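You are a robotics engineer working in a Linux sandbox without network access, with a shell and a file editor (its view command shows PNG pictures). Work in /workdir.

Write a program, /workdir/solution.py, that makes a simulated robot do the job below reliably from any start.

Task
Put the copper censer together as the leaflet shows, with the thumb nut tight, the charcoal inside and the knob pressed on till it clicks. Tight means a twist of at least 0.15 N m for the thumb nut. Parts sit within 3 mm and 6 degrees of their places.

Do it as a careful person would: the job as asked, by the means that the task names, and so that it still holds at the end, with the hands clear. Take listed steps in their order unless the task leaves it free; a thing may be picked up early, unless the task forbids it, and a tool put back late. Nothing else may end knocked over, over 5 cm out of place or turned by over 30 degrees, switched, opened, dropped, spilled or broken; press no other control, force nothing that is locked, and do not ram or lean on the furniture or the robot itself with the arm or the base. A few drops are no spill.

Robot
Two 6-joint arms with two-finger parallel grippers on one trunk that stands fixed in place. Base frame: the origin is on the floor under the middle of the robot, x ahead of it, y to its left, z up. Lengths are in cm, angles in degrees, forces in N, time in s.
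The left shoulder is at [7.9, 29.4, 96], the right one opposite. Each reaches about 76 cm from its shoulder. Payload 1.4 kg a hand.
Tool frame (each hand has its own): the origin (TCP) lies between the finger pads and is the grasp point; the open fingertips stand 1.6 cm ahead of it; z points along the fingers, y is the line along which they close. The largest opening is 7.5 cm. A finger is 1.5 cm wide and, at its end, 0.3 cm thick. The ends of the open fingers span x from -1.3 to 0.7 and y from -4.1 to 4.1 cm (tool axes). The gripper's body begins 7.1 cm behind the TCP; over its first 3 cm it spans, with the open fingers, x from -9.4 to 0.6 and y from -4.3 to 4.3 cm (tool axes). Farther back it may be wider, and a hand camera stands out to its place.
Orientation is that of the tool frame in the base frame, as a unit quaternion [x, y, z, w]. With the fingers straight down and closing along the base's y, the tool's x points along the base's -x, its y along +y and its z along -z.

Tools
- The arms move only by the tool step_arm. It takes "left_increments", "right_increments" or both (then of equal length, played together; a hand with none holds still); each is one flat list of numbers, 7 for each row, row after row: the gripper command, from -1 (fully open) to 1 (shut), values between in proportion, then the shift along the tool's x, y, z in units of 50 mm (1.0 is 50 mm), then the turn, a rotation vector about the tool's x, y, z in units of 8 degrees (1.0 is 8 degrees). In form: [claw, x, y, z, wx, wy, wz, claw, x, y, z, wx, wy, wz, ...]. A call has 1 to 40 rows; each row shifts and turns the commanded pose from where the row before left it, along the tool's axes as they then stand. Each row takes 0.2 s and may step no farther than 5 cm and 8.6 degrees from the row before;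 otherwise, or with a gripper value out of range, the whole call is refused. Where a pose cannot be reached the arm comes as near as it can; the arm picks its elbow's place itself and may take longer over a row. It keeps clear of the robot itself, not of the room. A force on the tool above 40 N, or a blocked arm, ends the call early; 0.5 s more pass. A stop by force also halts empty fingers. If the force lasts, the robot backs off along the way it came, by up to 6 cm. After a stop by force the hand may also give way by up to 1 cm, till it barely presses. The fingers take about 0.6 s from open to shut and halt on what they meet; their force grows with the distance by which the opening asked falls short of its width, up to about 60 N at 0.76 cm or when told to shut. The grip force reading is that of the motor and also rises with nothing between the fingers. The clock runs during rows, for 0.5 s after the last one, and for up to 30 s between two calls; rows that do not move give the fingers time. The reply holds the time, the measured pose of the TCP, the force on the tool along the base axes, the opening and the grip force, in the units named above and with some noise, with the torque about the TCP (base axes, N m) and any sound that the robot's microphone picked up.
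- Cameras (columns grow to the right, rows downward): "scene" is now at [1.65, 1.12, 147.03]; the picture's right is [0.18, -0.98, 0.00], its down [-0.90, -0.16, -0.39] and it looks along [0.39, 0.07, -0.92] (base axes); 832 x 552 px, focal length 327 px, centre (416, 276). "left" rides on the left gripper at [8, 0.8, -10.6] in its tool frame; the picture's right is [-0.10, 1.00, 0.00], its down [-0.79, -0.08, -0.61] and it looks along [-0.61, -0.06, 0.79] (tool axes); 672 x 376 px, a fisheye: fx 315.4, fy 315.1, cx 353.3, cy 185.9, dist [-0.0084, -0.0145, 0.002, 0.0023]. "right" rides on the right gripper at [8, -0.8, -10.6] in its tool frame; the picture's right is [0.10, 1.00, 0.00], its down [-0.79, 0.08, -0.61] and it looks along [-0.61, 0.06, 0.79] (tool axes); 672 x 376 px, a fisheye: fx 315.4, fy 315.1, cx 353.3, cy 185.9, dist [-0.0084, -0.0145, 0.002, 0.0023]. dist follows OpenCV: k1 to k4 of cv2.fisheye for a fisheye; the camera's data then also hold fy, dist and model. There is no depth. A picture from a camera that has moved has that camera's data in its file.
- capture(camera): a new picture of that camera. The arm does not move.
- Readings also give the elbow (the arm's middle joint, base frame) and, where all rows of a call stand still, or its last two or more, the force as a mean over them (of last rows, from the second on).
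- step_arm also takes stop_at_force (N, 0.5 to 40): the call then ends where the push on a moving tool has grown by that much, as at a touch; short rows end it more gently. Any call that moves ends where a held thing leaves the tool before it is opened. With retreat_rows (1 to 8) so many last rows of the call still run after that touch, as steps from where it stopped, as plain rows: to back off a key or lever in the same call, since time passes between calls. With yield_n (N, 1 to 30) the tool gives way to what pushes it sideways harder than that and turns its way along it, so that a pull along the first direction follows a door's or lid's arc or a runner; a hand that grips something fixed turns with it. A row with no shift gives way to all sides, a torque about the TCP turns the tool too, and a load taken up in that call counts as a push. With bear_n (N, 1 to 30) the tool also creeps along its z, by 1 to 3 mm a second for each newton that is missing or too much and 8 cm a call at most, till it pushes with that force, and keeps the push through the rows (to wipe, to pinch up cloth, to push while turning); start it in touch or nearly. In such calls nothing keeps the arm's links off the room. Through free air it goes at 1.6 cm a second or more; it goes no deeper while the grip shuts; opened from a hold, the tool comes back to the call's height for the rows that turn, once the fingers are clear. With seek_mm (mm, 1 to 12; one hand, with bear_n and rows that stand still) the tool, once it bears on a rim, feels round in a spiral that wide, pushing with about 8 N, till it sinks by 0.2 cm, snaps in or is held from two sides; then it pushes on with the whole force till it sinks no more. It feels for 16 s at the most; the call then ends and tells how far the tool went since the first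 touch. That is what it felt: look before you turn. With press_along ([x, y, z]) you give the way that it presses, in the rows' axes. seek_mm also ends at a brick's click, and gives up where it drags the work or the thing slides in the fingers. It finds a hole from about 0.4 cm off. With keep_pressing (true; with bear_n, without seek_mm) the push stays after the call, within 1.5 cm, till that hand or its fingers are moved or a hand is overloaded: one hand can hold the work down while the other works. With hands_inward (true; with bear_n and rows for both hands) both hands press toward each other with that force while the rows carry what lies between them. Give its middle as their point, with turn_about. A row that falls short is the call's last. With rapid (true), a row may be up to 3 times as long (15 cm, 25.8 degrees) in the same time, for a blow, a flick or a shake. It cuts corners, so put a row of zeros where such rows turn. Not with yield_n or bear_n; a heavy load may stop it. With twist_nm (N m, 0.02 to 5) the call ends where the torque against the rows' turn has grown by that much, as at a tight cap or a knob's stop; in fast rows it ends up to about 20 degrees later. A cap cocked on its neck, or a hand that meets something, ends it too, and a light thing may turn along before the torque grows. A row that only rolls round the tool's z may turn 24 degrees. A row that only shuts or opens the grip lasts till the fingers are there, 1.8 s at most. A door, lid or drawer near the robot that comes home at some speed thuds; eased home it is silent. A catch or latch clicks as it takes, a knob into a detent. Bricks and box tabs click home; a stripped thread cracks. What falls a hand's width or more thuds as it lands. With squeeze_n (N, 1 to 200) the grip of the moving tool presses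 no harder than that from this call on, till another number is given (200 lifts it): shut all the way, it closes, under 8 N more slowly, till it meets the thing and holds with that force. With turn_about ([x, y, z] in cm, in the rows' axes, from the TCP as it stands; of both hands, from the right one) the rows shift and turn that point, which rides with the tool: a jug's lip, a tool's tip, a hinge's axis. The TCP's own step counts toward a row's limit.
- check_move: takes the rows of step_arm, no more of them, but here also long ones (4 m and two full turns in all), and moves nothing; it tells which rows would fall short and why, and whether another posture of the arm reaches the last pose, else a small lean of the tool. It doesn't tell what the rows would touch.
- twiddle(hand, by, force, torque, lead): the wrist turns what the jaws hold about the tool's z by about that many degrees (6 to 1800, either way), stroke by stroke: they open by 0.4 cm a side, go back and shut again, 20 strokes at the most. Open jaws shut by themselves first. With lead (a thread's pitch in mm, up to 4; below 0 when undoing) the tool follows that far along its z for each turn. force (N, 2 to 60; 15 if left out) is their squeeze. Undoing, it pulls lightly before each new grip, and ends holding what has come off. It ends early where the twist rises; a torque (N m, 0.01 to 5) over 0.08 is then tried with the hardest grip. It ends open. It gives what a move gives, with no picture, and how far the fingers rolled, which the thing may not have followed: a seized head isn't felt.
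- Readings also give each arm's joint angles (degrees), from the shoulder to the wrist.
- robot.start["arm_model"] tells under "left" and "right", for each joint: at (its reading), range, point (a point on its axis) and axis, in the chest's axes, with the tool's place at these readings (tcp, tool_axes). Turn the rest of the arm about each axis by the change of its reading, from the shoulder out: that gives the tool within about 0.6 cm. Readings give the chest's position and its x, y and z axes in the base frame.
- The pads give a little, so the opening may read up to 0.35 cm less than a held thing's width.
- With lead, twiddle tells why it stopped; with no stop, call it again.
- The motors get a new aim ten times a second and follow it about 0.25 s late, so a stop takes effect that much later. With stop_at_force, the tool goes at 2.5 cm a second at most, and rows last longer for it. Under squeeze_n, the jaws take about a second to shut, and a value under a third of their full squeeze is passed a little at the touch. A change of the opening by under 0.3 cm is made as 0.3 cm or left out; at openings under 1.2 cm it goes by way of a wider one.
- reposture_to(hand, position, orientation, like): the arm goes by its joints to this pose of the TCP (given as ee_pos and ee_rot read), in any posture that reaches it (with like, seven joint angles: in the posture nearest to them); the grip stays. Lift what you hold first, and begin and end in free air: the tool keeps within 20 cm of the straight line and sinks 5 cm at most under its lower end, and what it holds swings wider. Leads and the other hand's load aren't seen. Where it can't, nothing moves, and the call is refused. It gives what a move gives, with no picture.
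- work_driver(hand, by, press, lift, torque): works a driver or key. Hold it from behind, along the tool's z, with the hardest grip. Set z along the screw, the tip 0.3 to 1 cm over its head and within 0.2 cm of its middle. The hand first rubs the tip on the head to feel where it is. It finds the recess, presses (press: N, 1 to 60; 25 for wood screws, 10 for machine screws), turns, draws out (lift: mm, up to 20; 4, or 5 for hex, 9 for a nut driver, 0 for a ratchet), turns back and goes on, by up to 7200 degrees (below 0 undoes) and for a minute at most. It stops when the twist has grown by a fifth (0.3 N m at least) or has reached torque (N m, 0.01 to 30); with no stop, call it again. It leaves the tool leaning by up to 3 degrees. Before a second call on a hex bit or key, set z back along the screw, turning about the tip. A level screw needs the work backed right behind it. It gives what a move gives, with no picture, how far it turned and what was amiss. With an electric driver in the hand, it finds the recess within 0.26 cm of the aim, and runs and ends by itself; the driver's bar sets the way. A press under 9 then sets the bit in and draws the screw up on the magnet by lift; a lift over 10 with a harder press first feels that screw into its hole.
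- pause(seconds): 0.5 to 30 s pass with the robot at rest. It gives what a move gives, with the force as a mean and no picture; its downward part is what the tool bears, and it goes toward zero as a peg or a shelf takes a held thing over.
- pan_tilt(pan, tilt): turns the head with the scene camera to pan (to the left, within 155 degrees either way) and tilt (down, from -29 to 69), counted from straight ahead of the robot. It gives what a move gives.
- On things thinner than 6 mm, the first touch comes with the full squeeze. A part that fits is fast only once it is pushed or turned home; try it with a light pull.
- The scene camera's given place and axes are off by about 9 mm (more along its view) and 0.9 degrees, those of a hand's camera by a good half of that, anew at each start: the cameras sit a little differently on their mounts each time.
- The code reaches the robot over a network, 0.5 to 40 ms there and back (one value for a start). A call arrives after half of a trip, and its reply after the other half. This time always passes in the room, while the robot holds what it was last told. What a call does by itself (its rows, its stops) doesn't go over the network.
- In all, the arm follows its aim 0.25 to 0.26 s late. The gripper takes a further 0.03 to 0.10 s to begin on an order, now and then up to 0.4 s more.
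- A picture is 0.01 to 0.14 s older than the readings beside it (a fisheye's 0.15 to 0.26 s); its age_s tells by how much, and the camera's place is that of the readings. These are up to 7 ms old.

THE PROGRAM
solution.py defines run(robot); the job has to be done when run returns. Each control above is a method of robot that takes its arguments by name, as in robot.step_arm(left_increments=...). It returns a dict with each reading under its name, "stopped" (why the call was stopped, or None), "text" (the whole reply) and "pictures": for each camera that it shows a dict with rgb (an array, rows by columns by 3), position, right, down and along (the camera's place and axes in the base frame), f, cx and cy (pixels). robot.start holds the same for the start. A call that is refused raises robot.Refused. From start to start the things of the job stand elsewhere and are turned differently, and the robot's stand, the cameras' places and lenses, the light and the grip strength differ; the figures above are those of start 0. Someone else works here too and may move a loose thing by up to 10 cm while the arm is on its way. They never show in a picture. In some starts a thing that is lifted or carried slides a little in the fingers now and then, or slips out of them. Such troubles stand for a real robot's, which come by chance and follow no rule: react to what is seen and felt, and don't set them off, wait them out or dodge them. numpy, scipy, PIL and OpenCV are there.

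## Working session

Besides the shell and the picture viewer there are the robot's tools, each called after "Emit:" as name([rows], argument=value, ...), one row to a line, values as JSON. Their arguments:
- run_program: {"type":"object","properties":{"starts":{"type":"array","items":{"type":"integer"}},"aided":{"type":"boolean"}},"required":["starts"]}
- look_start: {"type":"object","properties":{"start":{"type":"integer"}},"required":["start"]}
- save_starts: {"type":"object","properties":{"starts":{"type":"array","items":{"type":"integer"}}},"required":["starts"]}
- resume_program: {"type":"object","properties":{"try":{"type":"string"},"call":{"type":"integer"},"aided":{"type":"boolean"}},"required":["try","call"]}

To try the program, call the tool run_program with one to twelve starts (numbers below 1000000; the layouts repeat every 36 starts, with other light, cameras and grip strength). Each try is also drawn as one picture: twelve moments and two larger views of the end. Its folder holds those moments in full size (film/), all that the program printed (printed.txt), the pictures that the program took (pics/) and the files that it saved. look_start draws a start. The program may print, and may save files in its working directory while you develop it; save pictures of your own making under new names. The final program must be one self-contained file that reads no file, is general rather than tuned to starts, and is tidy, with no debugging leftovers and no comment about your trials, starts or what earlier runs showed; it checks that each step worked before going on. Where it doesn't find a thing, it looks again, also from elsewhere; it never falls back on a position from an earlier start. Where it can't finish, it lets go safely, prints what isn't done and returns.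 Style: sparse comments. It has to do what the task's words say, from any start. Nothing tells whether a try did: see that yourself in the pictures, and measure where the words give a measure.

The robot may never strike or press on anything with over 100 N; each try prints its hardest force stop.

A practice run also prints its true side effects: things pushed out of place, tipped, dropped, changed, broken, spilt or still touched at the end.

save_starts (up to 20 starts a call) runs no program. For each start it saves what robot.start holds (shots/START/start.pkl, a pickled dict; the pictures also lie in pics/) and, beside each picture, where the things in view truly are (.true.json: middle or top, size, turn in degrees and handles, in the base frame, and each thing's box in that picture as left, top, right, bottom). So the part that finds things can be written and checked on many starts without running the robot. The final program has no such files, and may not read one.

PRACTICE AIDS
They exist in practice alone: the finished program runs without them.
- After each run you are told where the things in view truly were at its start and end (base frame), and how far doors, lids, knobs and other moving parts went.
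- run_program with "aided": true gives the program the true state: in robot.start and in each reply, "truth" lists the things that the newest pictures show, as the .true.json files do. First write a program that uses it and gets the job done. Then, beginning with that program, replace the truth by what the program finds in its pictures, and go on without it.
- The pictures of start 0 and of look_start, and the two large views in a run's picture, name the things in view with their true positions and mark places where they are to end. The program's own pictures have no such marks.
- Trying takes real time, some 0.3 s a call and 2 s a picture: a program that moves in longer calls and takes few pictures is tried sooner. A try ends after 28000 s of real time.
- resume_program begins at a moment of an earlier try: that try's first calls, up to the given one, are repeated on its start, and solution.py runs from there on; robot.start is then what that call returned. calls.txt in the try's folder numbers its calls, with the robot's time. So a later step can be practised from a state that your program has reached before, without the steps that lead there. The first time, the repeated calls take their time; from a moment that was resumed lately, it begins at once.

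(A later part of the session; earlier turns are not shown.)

```bash
cd /workdir; cat dev/bench.py dev/survey.py dev/seats.py dev/shapes.py dev/sight.py
```

```text
class Part(Body):
    def __init__(self, name, at, fitted=False, spare=0.0):
        super().__init__(SHAPES[name], at)
        self.name, self.fitted, self.spare = name, fitted or name == 'foot', spare
        self.doubt, self.lost, self.fallen, self.stray = 2.0, False, False, np.zeros(2)


class Bench:
    """What is known of the parts, and the ways of looking at them."""

    def __init__(self, robot):
        self.link = Link(robot)
        self.arms = self.link.arms
        self.parts = {name: Part(name, TABLE * UP) for name in BY_SIZE}
        for part in self.parts.values():
            part.lost = True
        self.scene_shift, self.bounds, self.leeway, self.twists = np.zeros(3), None, 0, []

    def standing(self):
        return [self.parts[name] for name in SEATS if not self.parts[name].lost]

    def others(self, part):
        return [other for other in self.standing() if other is not part]

    def groups(self):
        """The censer as far as it is built, then each loose part."""
        stack = [part for part in self.standing() if part.fitted]
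        return [stack] * bool(stack) + [[part] for part in self.standing() if not part.fitted]

    def scene(self, tilt=57):
        self.link.call('pan_tilt', pan=0, tilt=tilt)
        cam = Camera(self.link.call('capture', camera='scene')['pictures']['scene'])
        cam.at = cam.at + self.scene_shift
        cam.grey = table_colour(cam)
        cam.looks, cam.hidden = materials(cam, cam.grey), np.zeros(cam.rgb.shape[:2], np.float32)
        return cam

    def picture(self, arm):
        """A picture of the hand's camera, with the tool's pose."""
        arm.rest()
        cam = Camera(self.link.call('capture', camera=arm.name)['pictures'][arm.name])
        p, R, axes, _ = arm.chain(arm.q)
        if arm.mount is None:
            offset, contrast = find_mount(cam, p, R, arm.width)
            if contrast < 0.25:
                raise Trouble(f'the {arm.name} camera does not show its fingers')
            arm.mount = ((cam.at - p) @ R, R.T @ cam.R, offset)
        place, facing, offset = arm.mount
        R = cam.R @ facing.T
        p, R = cam.at - R @ place + arm.shift, turn(arm.twist @ axes[3:]) @ R
        cam.at, cam.R = p + R @ (place + offset), R @ facing
        if arm.grey is None:
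            arm.grey = table_colour(cam)
        cam.looks, cam.hidden = materials(cam, arm.grey), finger_mask(cam, p, R, arm.width)
        return cam, p, R

    def look(self, arm, wanted=None, ignored=None):
        """Fit the hand's true pose, the held part and the places of the parts in view; gives the parts seen."""
        cam, p, R = self.picture(arm)
        gone = np.linalg.norm(arm.p - arm.seen_from)
        arm.doubt = arm.doubt + np.diag(np.r_[[0.05 + 0.008 * gone] * 3, [np.radians(0.3 + 0.025 * gone)] * 3] ** 2)
        arm.seen_from = arm.p
        if arm.load:
            self.check_hold(arm, cam, p, R)
        held = [arm.hold.moved(R, p)] if arm.load else []
        found = []
        for group in filter(None, ([part for part in group if part is not ignored] for group in self.groups())):
            middle = np.mean([part.middle() for part in group], 0)
            far = np.linalg.norm(middle - cam.at)
            if far < 48 and unit(middle - cam.at) @ cam.R[:, 2] > 0.45:
                blur = np.sqrt(group[0].doubt ** 2 + arm.doubt[0, 0] + arm.doubt[3, 3] * far ** 2)
                reach = np.clip(2.5 * blur, 2.5 if wanted in group else 1.0, 4.5)
                others = [part for part in self.standing() if part not in group] + held
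                score, shift = search(cam, group, reach, others, (0.95, 1.0, 1.05) if blur > 0.8 else (1.0,))
                dbg('   search', group[-1].name, score and round(score, 2), shift, round(reach, 1))
                if score and score > (0.5 if group[0].shape.solid else 0.35):
                    found.append((group, middle, shift))
        seen = self.fit_view(arm, cam, p, found, held)
        arm.view = cam
        dbg_look(self, arm, cam, seen)
        return seen

    def fit_view(self, arm, cam, p, found, held):
        """Least squares for the hand's pose (six numbers) and each found group's place on the table (two each)."""
        n = 6 + 2 * len(found)
        prior = np.diag(np.r_[np.zeros(6), np.repeat([group[0].doubt ** -2 for group, _, _ in found], 2)])
        prior[:6, :6] = np.linalg.inv(arm.doubt)

        def rows(i, X, G):
            J = np.zeros((len(G), n))
            J[:, :6], J[:, 6 + 2 * i:8 + 2 * i] = -np.c_[G, np.cross(X - p, G)], G[:, :2]
            return J

        H, g = prior.copy(), np.zeros(n)
        for i, (_, middle, shift) in enumerate(found):
            G = Body(None, middle, middle + shift - cam.at).axes().T * [[1], [1], [0.08]]
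            G *= cam.f[0] / np.linalg.norm(middle - cam.at) / 1.5
            J = rows(i, middle, G)
            H, g = H + J.T @ J, g + J.T @ G @ shift
        x, at, R, shares = np.linalg.solve(H, g), cam.at, cam.R, []
        for reach in (6, 4, 3, 2, 2, 0):
            cam.at, cam.R = p + x[:3] + turn(x[3:6]) @ (at - p), turn(x[3:6]) @ R
            if not reach:
                break
            bodies = {part: Body(part.shape, part.at, part.up) for part in self.standing()}
            for i, (group, _, _) in enumerate(found):
                for part in group:
                    bodies[part].at[:2] += x[6 + 2 * i:8 + 2 * i]
            front = [body.moved(turn(x[3:6]), p + x[:3] - turn(x[3:6]) @ p) for body in held]
            H, g, shares = prior.copy(), -prior @ x, []
            for i, (group, _, _) in enumerate(found):
                fits = []
                for part in group:
                    others = [body for other, body in bodies.items() if other is not part] + front
                    X, G, offset, weight, share = evidence(cam, bodies[part], others, reach)
                    J = rows(i, X, G)
                    H, g = H + J.T @ (J * weight[:, None]), g + J.T @ (weight * offset)
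                    fits.append((share, len(X) + 1e-6))
                shares.append(np.average(*np.array(fits).T[:1], weights=np.array(fits)[:, 1]))
            x = x + np.linalg.solve(H, g)
        dbg('   fit', x[:3], np.degrees(x[3:6]), ' '.join(f'{f[0][-1].name}:{s:.2f}' for f, s in zip(found, shares)))
        if min(shares, default=1) < 0.3:
            cam.at, cam.R = at, R
            return self.fit_view(arm, cam, p, [f for f, s in zip(found, shares) if s > min(shares)], held)
        arm.correct(x[:3], x[3:6])
        arm.doubt = np.linalg.inv(H)[:6, :6]
        for i, (group, _, _) in enumerate(found):
            for part in group:
                part.at[:2] += x[6 + 2 * i:8 + 2 * i]
                part.doubt = 0.5
        return [part for group, _, _ in found for part in group]

    def check_hold(self, arm, cam, p, R):
        """Fit the held part in the fingers. After the first look, only a clearly better fit counts as a slide."""
        body, others = arm.hold.moved(R, p), self.standing()
        if body.shape.mark and body.at[2] < TABLE + SEATS[arm.load.name] + 3.5 and \
                np.linalg.norm((body.at - self.parts['foot'].at)[:2]) < 5:
            return
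        points = max((~match(cam, body, others, 2)[4]).sum(), 15)

        def score(fit):
            return on_edges(*match(cam, fit, others, 2)[2:]) / points

        best, near = body, fit_body(cam, body, others, 0.1, 1.5)[0]
        dbg('   hold', round(score(body), 2), round(score(near), 2), (near.at - body.at) @ R, np.degrees(near.up - body.up) @ R)
        if score(near) > max(score(body) + 0.25 * arm.hold_seen, 0.35):
            best = near
        if score(near) < 0.7:
            pad, (across, closing, _) = p + R @ PAD, R.T
            starts = [body.moved(np.eye(3), search(cam, [body], 1.2, others, (0.95, 1.0, 1.05))[1])]
            starts += [body.moved(Q, pad - Q @ pad) for Q in map(turn, 0.15 * np.array([across, -across, closing, -closing]))]
            slid = max((fit_body(cam, start, others, 0.6, 8, (10, 7, 5, 3, 2, 2))[0] for start in starts), key=score)
            dbg('   hold again', round(score(slid), 2), (slid.at - body.at) @ R, np.degrees(slid.up - body.up) @ R)
            if score(slid) > max(score(near) + 0.15, 0.55) and np.linalg.norm(slid.middle() - body.middle()) < 1.6:
                best = slid
        arm.hold, arm.hold_seen = best.moved(R.T, -R.T @ p), True


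def on_level(cam, point, z):
    """Where the ray through a point meets the level z."""
    return cam.at + (point - cam.at) * (z - cam.at[2]) / (point[2] - cam.at[2])


def ring(n):
    angle = np.arange(n) * 2 * np.pi / n
    return np.c_[np.cos(angle), np.sin(angle), 0 * angle]


def table_around(cam, body):
    """The share of the ground round a body that looks like the table."""
    rings = np.stack([np.r_[body.middle()[:2], TABLE] + ring(24) * (body.shape.radius + gap) for gap in (1.2, 2.2)])
    free = np.isinf(body.hit(cam.at, unit(rings.reshape(-1, 3) - cam.at))[0])
    return float(sample(cam.looks['table'], cam.project(rings)).ravel()[free].mean())


def find_on_table(cam, group, known):
    """How well and where a picture best shows a group of bodies (the first on the table), apart from known ones."""
    base = group[0]
    best, half = (0.55 if base.shape.solid else 0.4, None), np.mean([b.middle() for b in group], 0) - base.at
    tile = np.stack(np.meshgrid(np.arange(-4, 4.1, 0.5), np.arange(-4, 4.1, 0.5), [min(base.shape.height / 2, 2.5)]), -1)[:, :, 0]
    for x in np.arange(25, 78, 7.0):
        for y in np.arange(-56, 57, 7.0):
            at = np.array([x - half[0], y - half[1], base.at[2]])
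            uv = cam.project([x, y, TABLE] + tile)
            if (sample(cam.looks[base.shape.stuff[0]], uv) * cam.sees(uv)).sum() < 4:
                continue
            for reach, scales in ((4.0, (1.0,)), (0.8, (0.95, 1.05))):
                score, shift = search(cam, [b.moved(np.eye(3), at - base.at) for b in group], reach, scales=scales)
                at = on_level(cam, at + shift + half, base.at[2] + half[2]) - half
            ray = unit(at + half - cam.at)[None]
            if score and score > best[0] and all(np.isinf(other.hit(cam.at, ray)[0][0]) for other in known):
                score *= ramp(table_around(cam, Body(base.shape, at, base.up)), 0.1, 0.45)
                best = max(best, (score, at), key=lambda b: b[0])
    return best


def find_bounds(cam, parts):
    """The table's front edge (x), the span of y that surely is table, and the leaflet's foot (x, least y, most y)."""
    low = min(part.at[1] - part.shape.radius for part in parts)
    high = max(part.at[1] + part.shape.radius for part in parts)
    xs, ys = np.arange(18, 85, 0.5), np.arange(low - 5, high + 5, 0.5)
    uv = cam.project(np.stack(np.meshgrid(xs, ys, [TABLE], indexing='ij'), -1)[:, :, 0])
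    table = sample(cam.looks['table'], uv)[:, np.abs(ys - (low + high) / 2) < 20].mean(1) > 0.8
    front = min([part.at[0] - part.shape.radius for part in parts] + list(xs[table][:1] + 2.0))
    colour = sample(cv2.blur(cam.rgb, (3, 3)), uv) / cam.grey
    paper = (colour.min(2) > 1.05) & (colour[..., 1] > 1.13) & (xs > front + 15)[:, None]
    rows = np.flatnonzero(paper.sum(1) > 40)
    if not len(rows):
        return front, (low, high), (max(part.at[0] + part.shape.radius for part in parts), low, high)
    span = ys[paper[rows[0]:rows[0] + 6].mean(0) > 0.5]
    return front, (low, high), (xs[rows[0]] - 1.0, np.median(span) - 24, np.median(span) + 24)
SEATS = {'foot': 0.0, 'stem': 2.4, 'dish': 6.4, 'bowl': 6.67, 'nut': 8.45, 'pan': 8.45, 'disc': 11.22, 'lid': 11.07,
         'knob': 16.68}
ROD, PAN_RIM = 9.29, 0.5
DEPTHS = {'lid': 0.22, 'knob': 0.35}
NAMES = {'foot': 'foot', 'stem': 'stem', 'dish': 'ash dish', 'bowl': 'bowl', 'nut': 'thumb nut', 'pan': 'fire pan',
         'disc': 'charcoal', 'lid': 'lid', 'knob': 'knob'}
PITCH, STROKE, TURNING_WIDTH, TIGHT = 0.1, 104, 4.0, 0.15
BY_SIZE = ('foot', 'lid', 'bowl', 'dish', 'pan', 'stem', 'disc', 'nut', 'knob')
SUPPORTS = {'pan': 'bowl', 'disc': 'pan', 'lid': 'bowl', 'knob': 'lid'}
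SLACK = {'pan': 0.17, 'disc': 0.19, 'lid': 0.22, 'knob': 0.25}
THREADED = ('stem', 'dish', 'bowl')
LIES = {'stem': (90,), 'dish': (90, 180), 'bowl': (43,), 'nut': (90, 180), 'pan': (90, 180), 'disc': (90,), 'knob': (90,)}
REVERSIBLE = ('stem', 'disc')


SHAPES = {
    'foot': Shape(('green', [0, 0, 5.29, 0, 5.59, 0.31, 5.59, 1.56, 4.89, 2.24, 3.6, 2.4, 0.29, 2.4]), ('brass', [0.29, 2.4,
                  0.29, 9.11, 0.19, 9.29, 0, 9.29]), solid=False),
    'stem': Shape(('wood', [0.36, 0, 1.39, 0, 1.39, 0.84, 0.98, 1.28, 1.27, 1.87, 1.27, 2.08, 0.98, 2.65, 1.4, 3.12,
                  1.4, 3.97, 0.36, 3.97, 0.36, 0]), creases=[0.36, 3.97]),
    'dish': Shape(('brass', [1, 0, 2.76, 0, 2.8, 1.18, 2.63, 1.18, 2.59, 0.22, 0.31, 0.22, 0.31, 0, 1, 0])),
    'bowl': Shape(('copper', [0.28, 0, 1.6, 0, 1.6, 0.4, 1.1, 0.8, 1.1, 1.2, 2.75, 1.37, 3.81, 2.16, 4.29, 3.02, 4.66,
                  3.94, 4.84, 4.96, 4.5, 4.96, 4.41, 3.94, 4.04, 3.02, 2.8, 1.79, 0.28, 1.79, 0.28, 0]), creases=[4.5,
                  4.96, 0.28, 1.79]),
    'nut': Shape(('brass', [0.29, 0, 0.93, 0, 0.93, 0.49, 1.37, 0.49, 1.37, 1.25, 1.24, 1.38, 0.29, 1.38, 0.29, 0]),
                  creases=[0.29, 1.38]),
    'pan': Shape(('black', [0, 2.57, 2.3, 2.57, 2.3, 0, 2.48, 0, 2.47, 3.27, 2.3, 3.27, 2.3, 2.77, 0, 2.77]),
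                 mark=(2.7, 0.18, -1, 0.4)),
    'disc': Shape(('black', [0, 0, 1.55, 0, 1.64, 0.09, 1.64, 1.19, 1.55, 1.28, 0, 1.28]), mark=(1.11, 1.6, 1, 1.0)),
    'lid': Shape(('copper', [0, 0, 4.46, 0, 4.46, 0.56, 4.94, 0.56, 4.94, 0.78, 4.65, 0.78, 4.36, 1.9, 3.5, 2.98,
                  2.65, 3.62, 0.84, 4.1]), ('brass', [0.84, 4.1, 0.84, 5.57, 0.35, 5.57, 0.35, 6.32, 0.23, 6.47, 0,
                  6.47])),
    'knob': Shape(('wood', [0, 0, 1.01, 0, 1.23, 0.37, 1.23, 1.62, 0.56, 2.42, 0, 2.5])),
}


def ramp(x, a, b):
    return np.clip((x - a) / (b - a), 0, 1)


def table_colour(cam):
    """The grey of the table's middle, which the other colours are measured against."""
    grid = np.stack(np.meshgrid(np.arange(43, 55, 0.5), np.arange(-20, 20, 0.5), [TABLE]), -1).reshape(1, -1, 3)
    uv = cam.project(grid)
    px = sample(cv2.blur(cam.rgb, (3, 3)), uv)[cam.sees(uv)]
    px = px[px.mean(1) > 0.6 * np.percentile(px.mean(1), 75)]
    tint = np.log((px[:, 0] + px[:, 1] + 8) / (px[:, 2] + 4))
    return np.median(px[tint <= np.percentile(tint, 50)], 0)


def materials(cam, grey):
    """For each material, a map of how much each pixel looks like it."""
    c = np.log((cv2.GaussianBlur(cam.rgb, (0, 0), 0.7) + 4) / (grey + 4)).astype(np.float32)
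    u, v, light = c[..., 0] - c[..., 1], c[..., 1] - c[..., 2], c[..., 1]
    yellow = ramp(v - 1.3 * u, 0.12, 0.32)
    red = ramp(u, 0.14, 0.22) * (1 - yellow)
    shiny = u + 0.25 * light
    smooth = cv2.GaussianBlur(np.dstack([u, v]), (0, 0), 1.0)
    return {'green': ramp(u, -0.035, -0.075) * ramp(v, 0.03, 0.09) * ramp(light, -1.1, -0.8),
            'brass': yellow * ramp(u, 0.0, 0.08),
            'copper': red * ramp(shiny, 0.12, 0.24),
            'wood': red * ramp(shiny, 0.36, 0.22) * ramp(light, -0.25, -0.5),
            'black': ramp(light, -0.65, -0.9) * ramp(u, 0.2, 0.1),
            'light': light, 'red': u,
            'table': ramp(np.abs(smooth[..., 0]), 0.09, 0.05) * ramp(np.abs(smooth[..., 1]), 0.08, 0.05)
            * ramp(light, -0.8, -0.6) * ramp(light, 0.3, 0.2)}


def stuff_along(cam, stuff, pixels):
    out = np.zeros(pixels.shape[:2], np.float32)
    for material in set(stuff):
        out[stuff == material] = sample(cam.looks[material], pixels[stuff == material])
    return out


def stuff_across(cam, stuff, inner, outer):
    """How much both sides of an edge look like its material.

    Where shadow, sheen or mirrored copper spoil the colour of black and wooden parts, the other side is the measure."""
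    (dark, light), (tint, red) = ([sample(cam.looks[key], side) for side in (inner, outer)] for key in ('light', 'red'))
    black, wood = (stuff == 'black')[:, None], (stuff == 'wood')[:, None]
    mirroring = black * ramp(dark, -1.2, -1.6) * ramp(tint, 0.6, 0.45) * ramp(red - tint, 0.08, 0.2)
    sheen = black * ramp(light - dark, 0.2, 0.4) * ramp(np.abs(tint), 0.1, 0.06)
    sheen = (sheen + wood * ramp(tint - red, 0.08, 0.14) * ramp(tint, 0.3, 0.2)) * ramp(dark, -0.3, -0.5)
    alike = np.where(black, ramp(light - dark, 0.4, 0.15), 1)
    return np.maximum(stuff_along(cam, stuff, inner), np.maximum(mirroring, sheen)), stuff_along(cam, stuff, outer) * alike


def search(cam, bodies, reach, others=(), scales=(1.0,)):
    """Slide the bodies' outline over the picture, up to `reach` cm; gives the best score and the shift in space."""
    uv, normal, stuff, core = [], [], [], []
    for body in bodies:
        _, at, out, material, crease = body.outline(cam, [b for b in [*bodies, *others] if b is not body])
        uv, normal, stuff = [*uv, *at[~crease]], [*normal, *out[~crease]], [*stuff, *material[~crease]]
        core += list((at[~crease] + cam.project(body.middle())) / 2)
    if len(uv) < 12:
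        return None, np.zeros(3)
    uv, normal, stuff, core = (np.array(v)[::1 + len(uv) // 90] for v in (uv, normal, stuff, core))
    middle = np.mean([body.middle() for body in bodies], 0)
    far, centre = np.linalg.norm(middle - cam.at), cam.project(middle)
    pixel = far / cam.f[0]
    band = np.clip(0.14 * max(body.shape.radius for body in bodies) / pixel, 1.5, 4)
    n = min(int(reach / pixel / (0.6 * band)) + 1, 60)
    steps = np.arange(-n, n + 1) * 0.6 * band
    shifts = np.stack(np.meshgrid(steps, steps), -1).reshape(1, -1, 2)
    best = (-1.0, None, None)
    for scale in scales:
        at, deep = (centre + (p - centre) * scale for p in (uv, core))
        inner, outer = stuff_across(cam, stuff, *((at + side * band * normal)[:, None] + shifts for side in (-1, 1)))
        within = stuff_along(cam, stuff, deep[:, None] + shifts)
        shown = 1 - sample(cam.hidden, at[:, None] + shifts)
        share = 0.25 * (len(bodies) == 1 and bodies[0].shape.solid)
        score = (shown * ((1 - share) * inner + share * within - outer)).sum(0)
        score /= np.maximum(shown.sum(0), 0.45 * len(at))
        if score.max() > best[0]:
            best = (float(score.max()), shifts[0, score.argmax()], scale)
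    score, shift, scale = best
    return score, cam.at + cam.rays(centre + shift) * far / scale - middle


def match(cam, body, others, reach):
    """Look across the outline for the picture's edges; gives the points, normals, offsets in pixels and weights."""
    X, uv, normal, stuff, crease = body.outline(cam, others)
    keep = sample(cam.hidden, uv[None])[0] < 0.5 if len(X) else slice(None)
    X, uv, normal, stuff, crease = X[keep], uv[keep], normal[keep], stuff[keep], crease[keep]
    if not len(X):
        return X, normal, np.zeros(0), np.zeros(0), crease
    s = np.arange(-reach - 3, reach + 3.1, 0.5)
    line = uv[:, None] + s[:, None] * normal[:, None]
    beside = normal[:, None, ::-1] * [1, -1]
    colour = sum(sample(cam.rgb, line + k * beside) for k in (-1, 0, 1)) / 3
    change = colour[:, 8:-4] - colour[:, 4:-8]
    slope = np.linalg.norm(colour[:, 2:] - colour[:, :-2], axis=2)
    slope = cv2.GaussianBlur(slope, (5, 1), 1.0)
    inside, outside = stuff_across(cam, stuff, line[:, 1:-11], line[:, 11:-1])
    fits = np.where(crease[:, None], inside * ramp(-change.sum(2) / (colour[:, 4:-8].sum(2) + 20), 0.03, 0.3),
                    np.clip(inside - outside, 0, 1))
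    mid = slope[:, 5:-5]
    peak = (mid >= slope[:, 4:-6]) & (mid > slope[:, 6:-4])
    merit = peak * fits * np.sqrt(mid) * np.exp(-0.5 * (s[6:-6] / reach) ** 2)
    rows, k = np.arange(len(X)), merit.argmax(1)
    a, b, c = (slope[rows, k + 5 + i] for i in (-1, 0, 1))
    offset = s[k + 6] + 0.25 * (a - c) / np.minimum(a - 2 * b + c, -1e-6)
    weight = (merit[rows, k] > 0) * ramp(fits[rows, k], 0.15, 0.6) * ramp(b, 2, 9)
    return X, normal, np.where(weight > 0, offset, 0), weight, crease


def pull(cam, X, normal):
    """How many pixels each edge point moves along its normal for each cm that it moves in space."""
    uv = cam.project(X)
    return np.stack([((cam.project(X + 1e-3 * e) - uv) * normal).sum(1) * 1e3 for e in np.eye(3)], 1)


def on_edges(offset, weight, crease):
    """How many points of an outline lie on an edge of the picture."""
    return ((weight > 0.05) & (np.abs(offset) < 1.0) & ~crease).sum()


def evidence(cam, body, others, reach):
    """The edges found for a body: points, pulls, offsets, weights for a fit, and the share that fits."""
    X, normal, offset, weight, crease = match(cam, body, others, reach)
    share = on_edges(offset, weight, crease) / max((~crease).sum(), 15)
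    weight = weight / (1 + (offset / (0.25 * reach)) ** 2) ** 2
    return X, pull(cam, X, normal), offset, weight / 0.4 ** 2 / (1 + weight.sum() / 50), share


def fit_body(cam, body, others, loose, tilt, reaches=(6, 4, 3, 2, 2)):
    """Fit a body's place and axis to the picture, within about `loose` cm and `tilt` degrees of where it is."""
    prior = np.diag(1 / np.r_[np.ones(3) * loose, np.ones(3) * np.radians(tilt)] ** 2)
    middle, x = body.middle(), np.zeros(6)
    for reach in (*reaches, 0):
        fitted = body.moved(turn(x[3:]), middle + x[:3] - turn(x[3:]) @ middle)
        if reach:
            X, G, offset, weight, share = evidence(cam, fitted, others, reach)
            J = np.c_[G, np.cross(X - middle - x[:3], G)]
            x += np.linalg.solve(J.T @ (J * weight[:, None]) + prior, J.T @ (weight * offset) - prior @ x)
    return fitted, share


def find_mark(cam, part):
    """The level shift at which the picture best shows a black part's round mark, and how clearly."""
    height, radius, sign, reach = part.shape.mark
    steps = np.arange(-reach, reach, 0.025)
    shifts = np.stack(np.meshgrid(steps, steps, [0]), -1).reshape(-1, 1, 3)
    shifts = shifts[np.linalg.norm(shifts[:, 0], axis=1) < reach]
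    blue = np.log(cv2.GaussianBlur(cam.rgb[..., 2], (0, 0), 0.7) + 4)
    circles = [cam.project(part.point(height) + shifts + ring(48) @ part.axes().T * (radius + band)) for band in (-0.09, 0.09)]
    shown = 1 - sample(cam.hidden, circles[1])
    contrast = (shown * np.tanh(4 * sign * (sample(blue, circles[0]) - sample(blue, circles[1])))).sum(1)
    contrast /= np.maximum(shown.sum(1), 24)
    best = contrast > contrast.max() - 0.01
    return np.median(shifts[best, 0], 0), contrast.max()


def inner_edges(cam, body):
    """How clearly the picture has edges along the circles inside a body's outline, more than just beside them."""
    image, scores = np.log(cv2.GaussianBlur(cam.rgb, (0, 0), 0.7) + 12), [0.0]
    for r, z in np.unique(body.shape.b[body.shape.b[:, 0] > 0.1], axis=0):
        X = body.point(z) + ring(48) @ body.axes().T * r
        uv = cam.project(X)
        normal = unit(np.roll(uv, 1, 0) - np.roll(uv, -1, 0))[:, ::-1] * [1, -1]
        line = uv[:, None] + np.arange(-4.5, 4.6, 1.5)[:, None] * normal[:, None]
        shown = body.hit(cam.at, unit(X - cam.at))[0] > np.linalg.norm(X - cam.at, axis=1) - 0.12
        shown &= (sample(cam.hidden, line) < 0.5).all(1) & cam.sees(uv)
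        if r > 0.5:
            shown &= np.isfinite(body.hit(cam.at, cam.rays(line[:, [0, -1]]).reshape(-1, 3))[0]).reshape(-1, 2).all(1)
        colour = sample(image, line)
        steps = np.linalg.norm(colour[:, 2:] - colour[:, :-2], axis=2)
        scores.append((shown * np.tanh(8 * (steps[:, 2] - (steps[:, 0] + steps[:, 4]) / 2))).mean())
    return sum(scores)
```

```bash
cd /workdir; cat dev/motion.py
```

```text
from collections import namedtuple

import numpy as np
import cv2
from scipy.spatial.transform import Rotation

TABLE = 74.0
UP = np.array([0.0, 0.0, 1.0])
MOVING = [0, 1, 3, 4, 5, 6]
PLAY = np.array([0.45, 0.038, 0.037, 0.95, 0.85, 0.85])
GIVE = np.array([0, 0.009, 0.005, 0.02, 0.03, 0.03])
FULL_OPEN = 7.5


def turn(v):
    return cv2.Rodrigues(np.asarray(v, float))[0]


def turn_of(R):
    return Rotation.from_matrix(R).as_rotvec()


def unit(v):
    return v / np.linalg.norm(v, axis=-1, keepdims=True)


def eased(rows):
    """Shares of a move, one for each row, slow at both ends."""
    n = int(1.4 * rows) + 1
    u = np.arange(1, n + 1) / n
    return 0.25 * u + 0.75 * u * u * (3 - 2 * u)


def attitude(yaw, lean, bank=0.0):
    """Fingers down, then leaning by `lean` degrees toward the heading `yaw`."""
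    R = Rotation.from_euler('ZXY', [yaw, bank, -lean], degrees=True).as_matrix()
    return R @ np.diag([-1.0, 1.0, -1.0])


def tipping(yaw, tilt):
    """The turn that tips a thing as a hand leans."""
    return attitude(yaw, tilt) @ attitude(yaw, 0).T


class Trouble(Exception):
    pass


class Arm:
    """One arm. Poses are true ones, as far as its camera tells; moves make up for the play in each joint."""

    def __init__(self, link, name):
        self.link, self.name = link, name
        model = link.state['arm_model'][name]
        chest = np.array(link.state['chest position'], float)
        self.zero = np.array(model['at'])[MOVING]
        self.limits = np.array(model['range'])[MOVING]
        self.points = np.array(model['point'])[MOVING] + chest
        self.axes = unit(np.array(model['axis'])[MOVING])
        self.tcp = np.array(model['tcp']) + chest
        self.tool = Rotation.from_matrix(np.array(model['tool_axes']).T).as_matrix()
        self.base = self.points[0, :2]
        self.side = 1 if self.base[1] > 0 else -1
        self.claw = -1.0
        self.shift, self.twist = np.zeros(3), np.zeros(3)
        self.sag, self.stiffness, self.weight = np.zeros(6), np.ones(6), 0.0
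        self.doubt = np.diag(np.r_[[0.5] * 3, [0.05] * 3] ** 2)
        self.load = self.hold = self.hold_seen = self.route = self.mount = self.grey = self.view = None
        self.read()
        self.aim, self.seen_from = self.q.copy(), self.p

    def chain(self, q):
        """The tool's pose as the motors tell it, with each joint's axis and a point on that."""
        R, t, axes, points = np.eye(3), np.zeros(3), [], []
        for a, p, d in zip(self.axes, self.points, np.radians(q - self.zero)):
            axes.append(R @ a)
            points.append(R @ p + t)
            Q = turn(a * d)
            t, R = t + R @ (p - Q @ p), R @ Q
        return R @ self.tcp + t, R @ self.tool, np.array(axes), np.array(points)

    def jacobian(self, q):
        p, R, axes, points = self.chain(q)
        return p + self.shift, turn(self.twist @ axes[3:]) @ R, np.vstack([np.cross(axes, p - points).T, axes.T])

    def fk(self, q):
        p, R, axes, _ = self.chain(q)
        return p + self.shift, turn(self.twist @ axes[3:]) @ R

    def ik(self, p, R, q=None, spare=0.0):
        """Joint angles for a pose, or None where it is out of reach."""
        q = np.array([-self.side * self.heading(p), 25, 90, 55, 90, 0] if q is None else q, float)
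        weight = np.array([1, 1, 1, 20, 20, 20.0])
        low, high = self.limits[:, 0] + 2 + spare, self.limits[:, 1] - 2 - spare
        low[2] = 24 + 6 * spare
        for _ in range(25):
            p0, R0, J = self.jacobian(q)
            e, J = np.r_[p - p0, turn_of(R @ R0.T)] * weight, J * weight[:, None]
            if np.abs(e).max() < 2e-3:
                return q
            d = np.degrees(np.linalg.solve(J.T @ J + 0.05 * np.eye(6), J.T @ e))
            q = np.clip(q + d * min(1, 25 / np.abs(d).max()), low, high)
        return None

    def reaches(self, p, R, rise):
        q = self.ik(p, R, spare=2)
        return q is not None and self.ik(p + UP * rise, R, q, spare=1) is not None

    def heading(self, p):
        return np.degrees(np.arctan2(p[1] - self.base[1], p[0] - self.base[0]))

    def read(self):
        """Take the readings; the TCP's and the elbow's places refine the rounded joint angles."""
        s, n = self.link.state, self.name
        q = np.array(s[n + '_joint angles'])[MOVING]
        p, R, axes, points = self.chain(q)
        elbow = np.zeros((3, 6))
        elbow[:, :2] = np.cross(axes[:2], points[2] - points[:2]).T
        read = Rotation.from_quat(s[n + '_ee_rot']).as_matrix()
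        A = np.vstack([np.cross(axes, p - points).T / 0.01, axes.T / 7e-4, elbow / 0.015, np.eye(6) / 5e-4])
        b = np.r_[(s[n + '_ee_pos'] - p) / 0.01, turn_of(read @ R.T) / 7e-4,
                  (s[n + '_elbow'] - points[2]) / 0.015, np.zeros(6)]
        self.q = q + np.degrees(np.linalg.lstsq(A, b, rcond=None)[0])
        self.p, self.R = self.fk(self.q)
        self.width = s[n + '_gripper_width']

    def correct(self, shift, twist):
        self.shift = self.shift + shift
        self.twist = self.twist + np.linalg.solve(self.chain(self.q)[2][3:].T, twist)
        self.p, self.R = self.fk(self.q)

    def spot(self, point):
        """Where a point that is given in tool axes stands."""
        return self.p + self.R @ point

    def held(self):
        return self.hold.moved(self.R, self.p)

    def play(self, aims, **options):
        """Send a list of joint aims as rows."""
        for i in range(0, len(aims), 40):
            rows, (p0, R0) = [], self.chain(self.aim)[:2]
            for q in aims[i:i + 40]:
                p, R = self.chain(q)[:2]
                rows += [self.claw, *(R0.T @ (p - p0) / 5), *(np.degrees(turn_of(R0.T @ R)) / 8)]
                p0, R0 = p, R
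            stopped = self.link.call('step_arm', **{self.name + '_increments': [float(v) for v in rows]}, **options)['stopped']
            self.aim = self.q.copy() if stopped else q
            self.check_load('left the tool' in (stopped or ''))
            if stopped:
                raise Trouble(stopped)

    def check_load(self, lost=False):
        if self.load and (lost or self.width < 0.5 * GRIPS[self.load.name].width):
            name, self.load, self.hold = self.load.name, None, None
            self.bear(0)
            raise Trouble(f'the {NAMES[name]} slipped out of the fingers')

    def bear(self, weight):
        self.sag = self.sag + GIVE * self.jacobian(self.q)[2][2] * (weight - self.weight)
        self.weight = weight

    def usual_play(self, q):
        """Each joint's play; at the shoulder and the elbow it grows with the load that they bear."""
        p, _, _, points = self.chain(q)
        play = PLAY.copy()
        play[1:3] *= np.maximum(np.linalg.norm((p - points[1:3])[:, :2], axis=1), 18) * (1 + self.weight / 30)
        return play

    def follow(self, path, free=True, force=0.0):
        """Run through a joint path, leading each joint by its play in the way that it goes; press down with `force`."""
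        start, begun, path = self.q.copy(), self.p, np.array(path)
        idle = np.abs(path - start).max(0) < 0.15
        lead = self.aim - start - self.sag + GIVE * self.jacobian(start)[2][2] * force
        anchor, aims = start.copy(), []
        for q in path:
            going, play = np.abs(q - anchor) > 0.06, self.usual_play(q) * self.stiffness
            wanted = np.where(going, np.sign(q - anchor) * play, np.clip(lead, -play, play))
            lead = lead + np.clip(wanted * ~idle - lead, -2.5, 2.5)
            anchor = np.where(going, q, anchor)
            aims.append(np.where(idle, start, q) + self.sag + lead - GIVE * self.jacobian(q)[2][2] * force)
        self.play(self.in_steps(aims + aims[-1:]))
        if free:
            late = path[-1] - (path[-4] if len(path) > 3 else start)
            driven = ~idle & (np.abs(late) > 0.15) & (np.sign(late) == np.sign(lead))
            off = self.aim - self.q - self.sag
            slid = idle & (np.abs(self.q - start) > 0.3)
            miss = np.where(driven, path[-1] - self.q, off - np.clip(off, -1.3 * play, 1.3 * play) * ~slid)
            share = np.where(driven, np.clip(np.linalg.norm(self.p - begun) / 15, 0.2, 0.7), 0.7)
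            self.sag = self.sag + (0.7 + share) / 2 * miss
            self.stiffness = np.clip(self.stiffness * (1 + np.sign(lead) * (0.7 - share) / 2 * miss / play), 0.6, 1.5)

    def in_steps(self, aims):
        out, last = [], self.aim
        for q in aims:
            (p0, R0), (p1, R1) = self.fk(last), self.fk(q)
            n = int(max(np.linalg.norm(p1 - p0) / 4.5, np.degrees(np.linalg.norm(turn_of(R0.T @ R1))) / 8)) + 1
            out += [last + (q - last) * (k + 1) / n for k in range(n)]
            last = q
        return out

    def line(self, p, R, step, q=None):
        """Joint path along a straight line, eased at both ends; None where part of it is out of reach."""
        q = self.q if q is None else q
        p0, R0 = self.fk(q)
        w = turn_of(R @ R0.T)
        path = []
        for u in eased(max(np.linalg.norm(p - p0) / step, np.degrees(np.linalg.norm(w)) / (2.0 + step))):
            q = self.ik(p0 + u * (p - p0), turn(u * w) @ R0, q)
            if q is None:
                return None
            path.append(q)
        return path

    def sweep(self, goal, step=3.0, q=None):
        """Joint path straight in the joints."""
        q = self.q if q is None else q
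        rows = max(np.linalg.norm(self.fk(goal)[0] - self.fk(q)[0]) / step, np.abs(goal - q).max() / (2.0 + step))
        return [q + u * (goal - q) for u in eased(rows)]

    def way(self, p, R, step, q=None):
        """A straight line where the arm can follow one, else a sweep; None where the pose is out of reach."""
        goal = self.ik(p, R)
        return self.line(p, R, step, q) or (None if goal is None else self.sweep(goal, step, q))

    def orbit(self, centre, roll, p, R, rise=0.0, step=8):
        """Joint path that turns the pose (p, R) about an upright axis till the hand's roll is about `roll`."""
        path, q, angle = [], self.q, self.roll() - roll
        off, askew = self.p - p, turn_of(self.R @ R.T)
        for u in eased(abs(angle) / step):
            Q, fade = turn(np.radians(angle) * u * UP), max(1 - 2 * u, 0)
            q = self.ik(centre + Q @ (p + fade * off - centre) + UP * rise * u, Q @ turn(fade * askew) @ R, q)
            if q is None:
                break
            path.append(q)
        if not path:
            raise Trouble(f'the {self.name} arm has no room to turn')
        return path

    def roll(self):
        """The last joint's angle, clockwise as the hand looks."""
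        return self.q[5] * np.sign(self.axes[5] @ self.tool[:, 2])

    def yaw(self):
        return np.degrees(np.arctan2(-self.R[0, 1], self.R[1, 1]))

    def go(self, p, R, step=1.5, free=True):
        path = self.way(p, R, step)
        if path is None:
            raise Trouble(f'the {self.name} arm cannot reach {np.round(p, 1)}')
        self.follow(path, free)

    def turns_to(self, point, goal):
        """The turns of the shoulder and the wrist alone that bring a point of the tool (tool axes) to `goal`."""
        q = self.q.copy()
        for _ in range(4):
            p, R, J = self.jacobian(q)
            J = J[:3] + np.cross(J[3:].T, R @ point).T
            q[[1, 3, 4]] += np.degrees(np.linalg.solve(J[:, [1, 3, 4]], goal - p - R @ point))
        return q - self.q

    def nudge(self, point, goal, within=0.05, tries=6):
        """Set the wrist so that the shoulder alone will lower a point to `goal`. A run-up makes joints stop truly."""
        for _ in range(tries):
            need = self.turns_to(point, goal) * [0, 0, 0, 1, 1, 0]
            need *= np.abs(need) > np.degrees(within / 24)
            if not need.any():
                return
            back = np.where(np.abs(need) < 1.5, need - 2.0 * (need != 0), 0)
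            rows = int(np.abs(need - back).max() / 0.7) + 1
            self.follow([self.q + back * u for u in (0.5, 1, 1) if back.any()]
                        + [self.q + back + (need - back) * min(k / rows, 1) for k in range(1, rows + 2)])
            dbg('      nudge', need[3:5], '->', self.turns_to(point, goal)[3:5], 'stiff', self.stiffness[3:5])

    def dip(self, point, z, force=4.0):
        """Take a point to the level z by the shoulder alone, on an arc that the other joints' play cannot spoil."""
        way = np.sign(self.spot(point)[2] - z)
        for first in (True, False, False, False, False):
            lever = -self.jacobian(self.q)[2][2, 1]
            left = way * np.degrees((self.spot(point)[2] - z) / lever)
            beyond = way * (self.aim - self.q - self.sag)[1] - self.usual_play(self.q)[1] * self.stiffness[1]
            spare = force * lever * GIVE[1] - beyond
            if left < 0.2 or spare < 0.15:
                break
            if first:
                rows = int(left / 0.45) + 2
                self.follow([self.q + way * left * (k + 1) / rows * np.eye(6)[1] for k in range(rows)], False)
            else:
                self.play([self.aim + way * min(left + 0.2, spare, 0.7) * np.eye(6)[1]] * 2)
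            dbg('      dip', (self.p + self.R @ point)[2] - z, 'aim-q', (self.aim - self.q)[1], 'sag', self.sag[1], 'play', self.usual_play(self.q)[1] * self.stiffness[1])

    def place(self, point, goal, within, level):
        """Bring a point to `goal` in free air, to `within` sideways and to `level` in height."""
        for _ in range(4):
            miss = self.spot(point) - goal
            if abs(miss[2]) > level:
                self.nudge(point, goal, 2 * within, 1)
                self.dip(point, goal[2])
            elif np.linalg.norm(miss[:2]) > within:
                self.nudge(point, goal + UP * miss[2], 0.7 * within, 2)

    def stir(self, small, large, turns=2):
        """Lead the wrist round a spiral from `small` to `large` degrees, and back to where it began."""
        u = np.arange(1, 6 * turns + 1) / (6 * turns)
        angle = 2 * np.pi * (turns * u + large)
        aims = np.tile(self.aim, (len(u) + 2, 1))
        aims[:-2, 3:5] += (small + (large - small) * u[:, None]) * np.c_[np.cos(angle), np.sin(angle)]
        self.play(list(aims))

    def push(self, way, rows=2):
        """Move the aim by `way`, whatever the arm does: it gives way, so this sets how hard it presses."""
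        step = np.degrees(np.linalg.solve(self.jacobian(self.q)[2], np.r_[way, 0, 0, 0]))
        self.play([self.aim + step * (k + 1) / rows for k in range(rows)])

    def press(self, point, force):
        """Push straight down with a point of the tool: each joint's aim leads by what its share of the force needs."""
        _, R, J = self.jacobian(self.q)
        lever = -(J[:3] + np.cross(J[3:].T, R @ point).T)[2]
        load = GIVE * lever * force
        goal = self.q + self.sag + load + np.clip(load, -self.usual_play(self.q), self.usual_play(self.q))
        self.play([self.aim + u * (goal - self.aim) for u in eased(max(np.abs(goal - self.aim).max(), 2))])

    def rest(self):
        """Wait till the arm has stopped creeping."""
        for _ in range(4):
            before = self.p
            self.link.call('pause', seconds=0.5)
            self.check_load()
            if np.linalg.norm(self.p - before) < 0.06:
                break

    def grip(self, width, squeeze=200, rows=2):
        self.claw = float(np.clip(1 - 2 * width / FULL_OPEN, -1, 1))
        self.play([self.aim] * rows, squeeze_n=squeeze)


class Link:
    """The robot, with its newest readings."""

    def __init__(self, robot):
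        self.robot, self.state, self.arms, self.heard = robot, robot.start, [], ''
        self.arms = [Arm(self, 'left'), Arm(self, 'right')]

    def call(self, control, **arguments):
        try:
            reply = getattr(self.robot, control)(**arguments)
        except self.robot.Refused as refusal:
            raise Trouble(f'{control} was refused: {refusal}') from refusal
        self.heard += str(reply.get('heard', ''))
        if 'left_ee_pos' in reply:
            self.state = reply
            for arm in self.arms:
                arm.read()
        return reply
```

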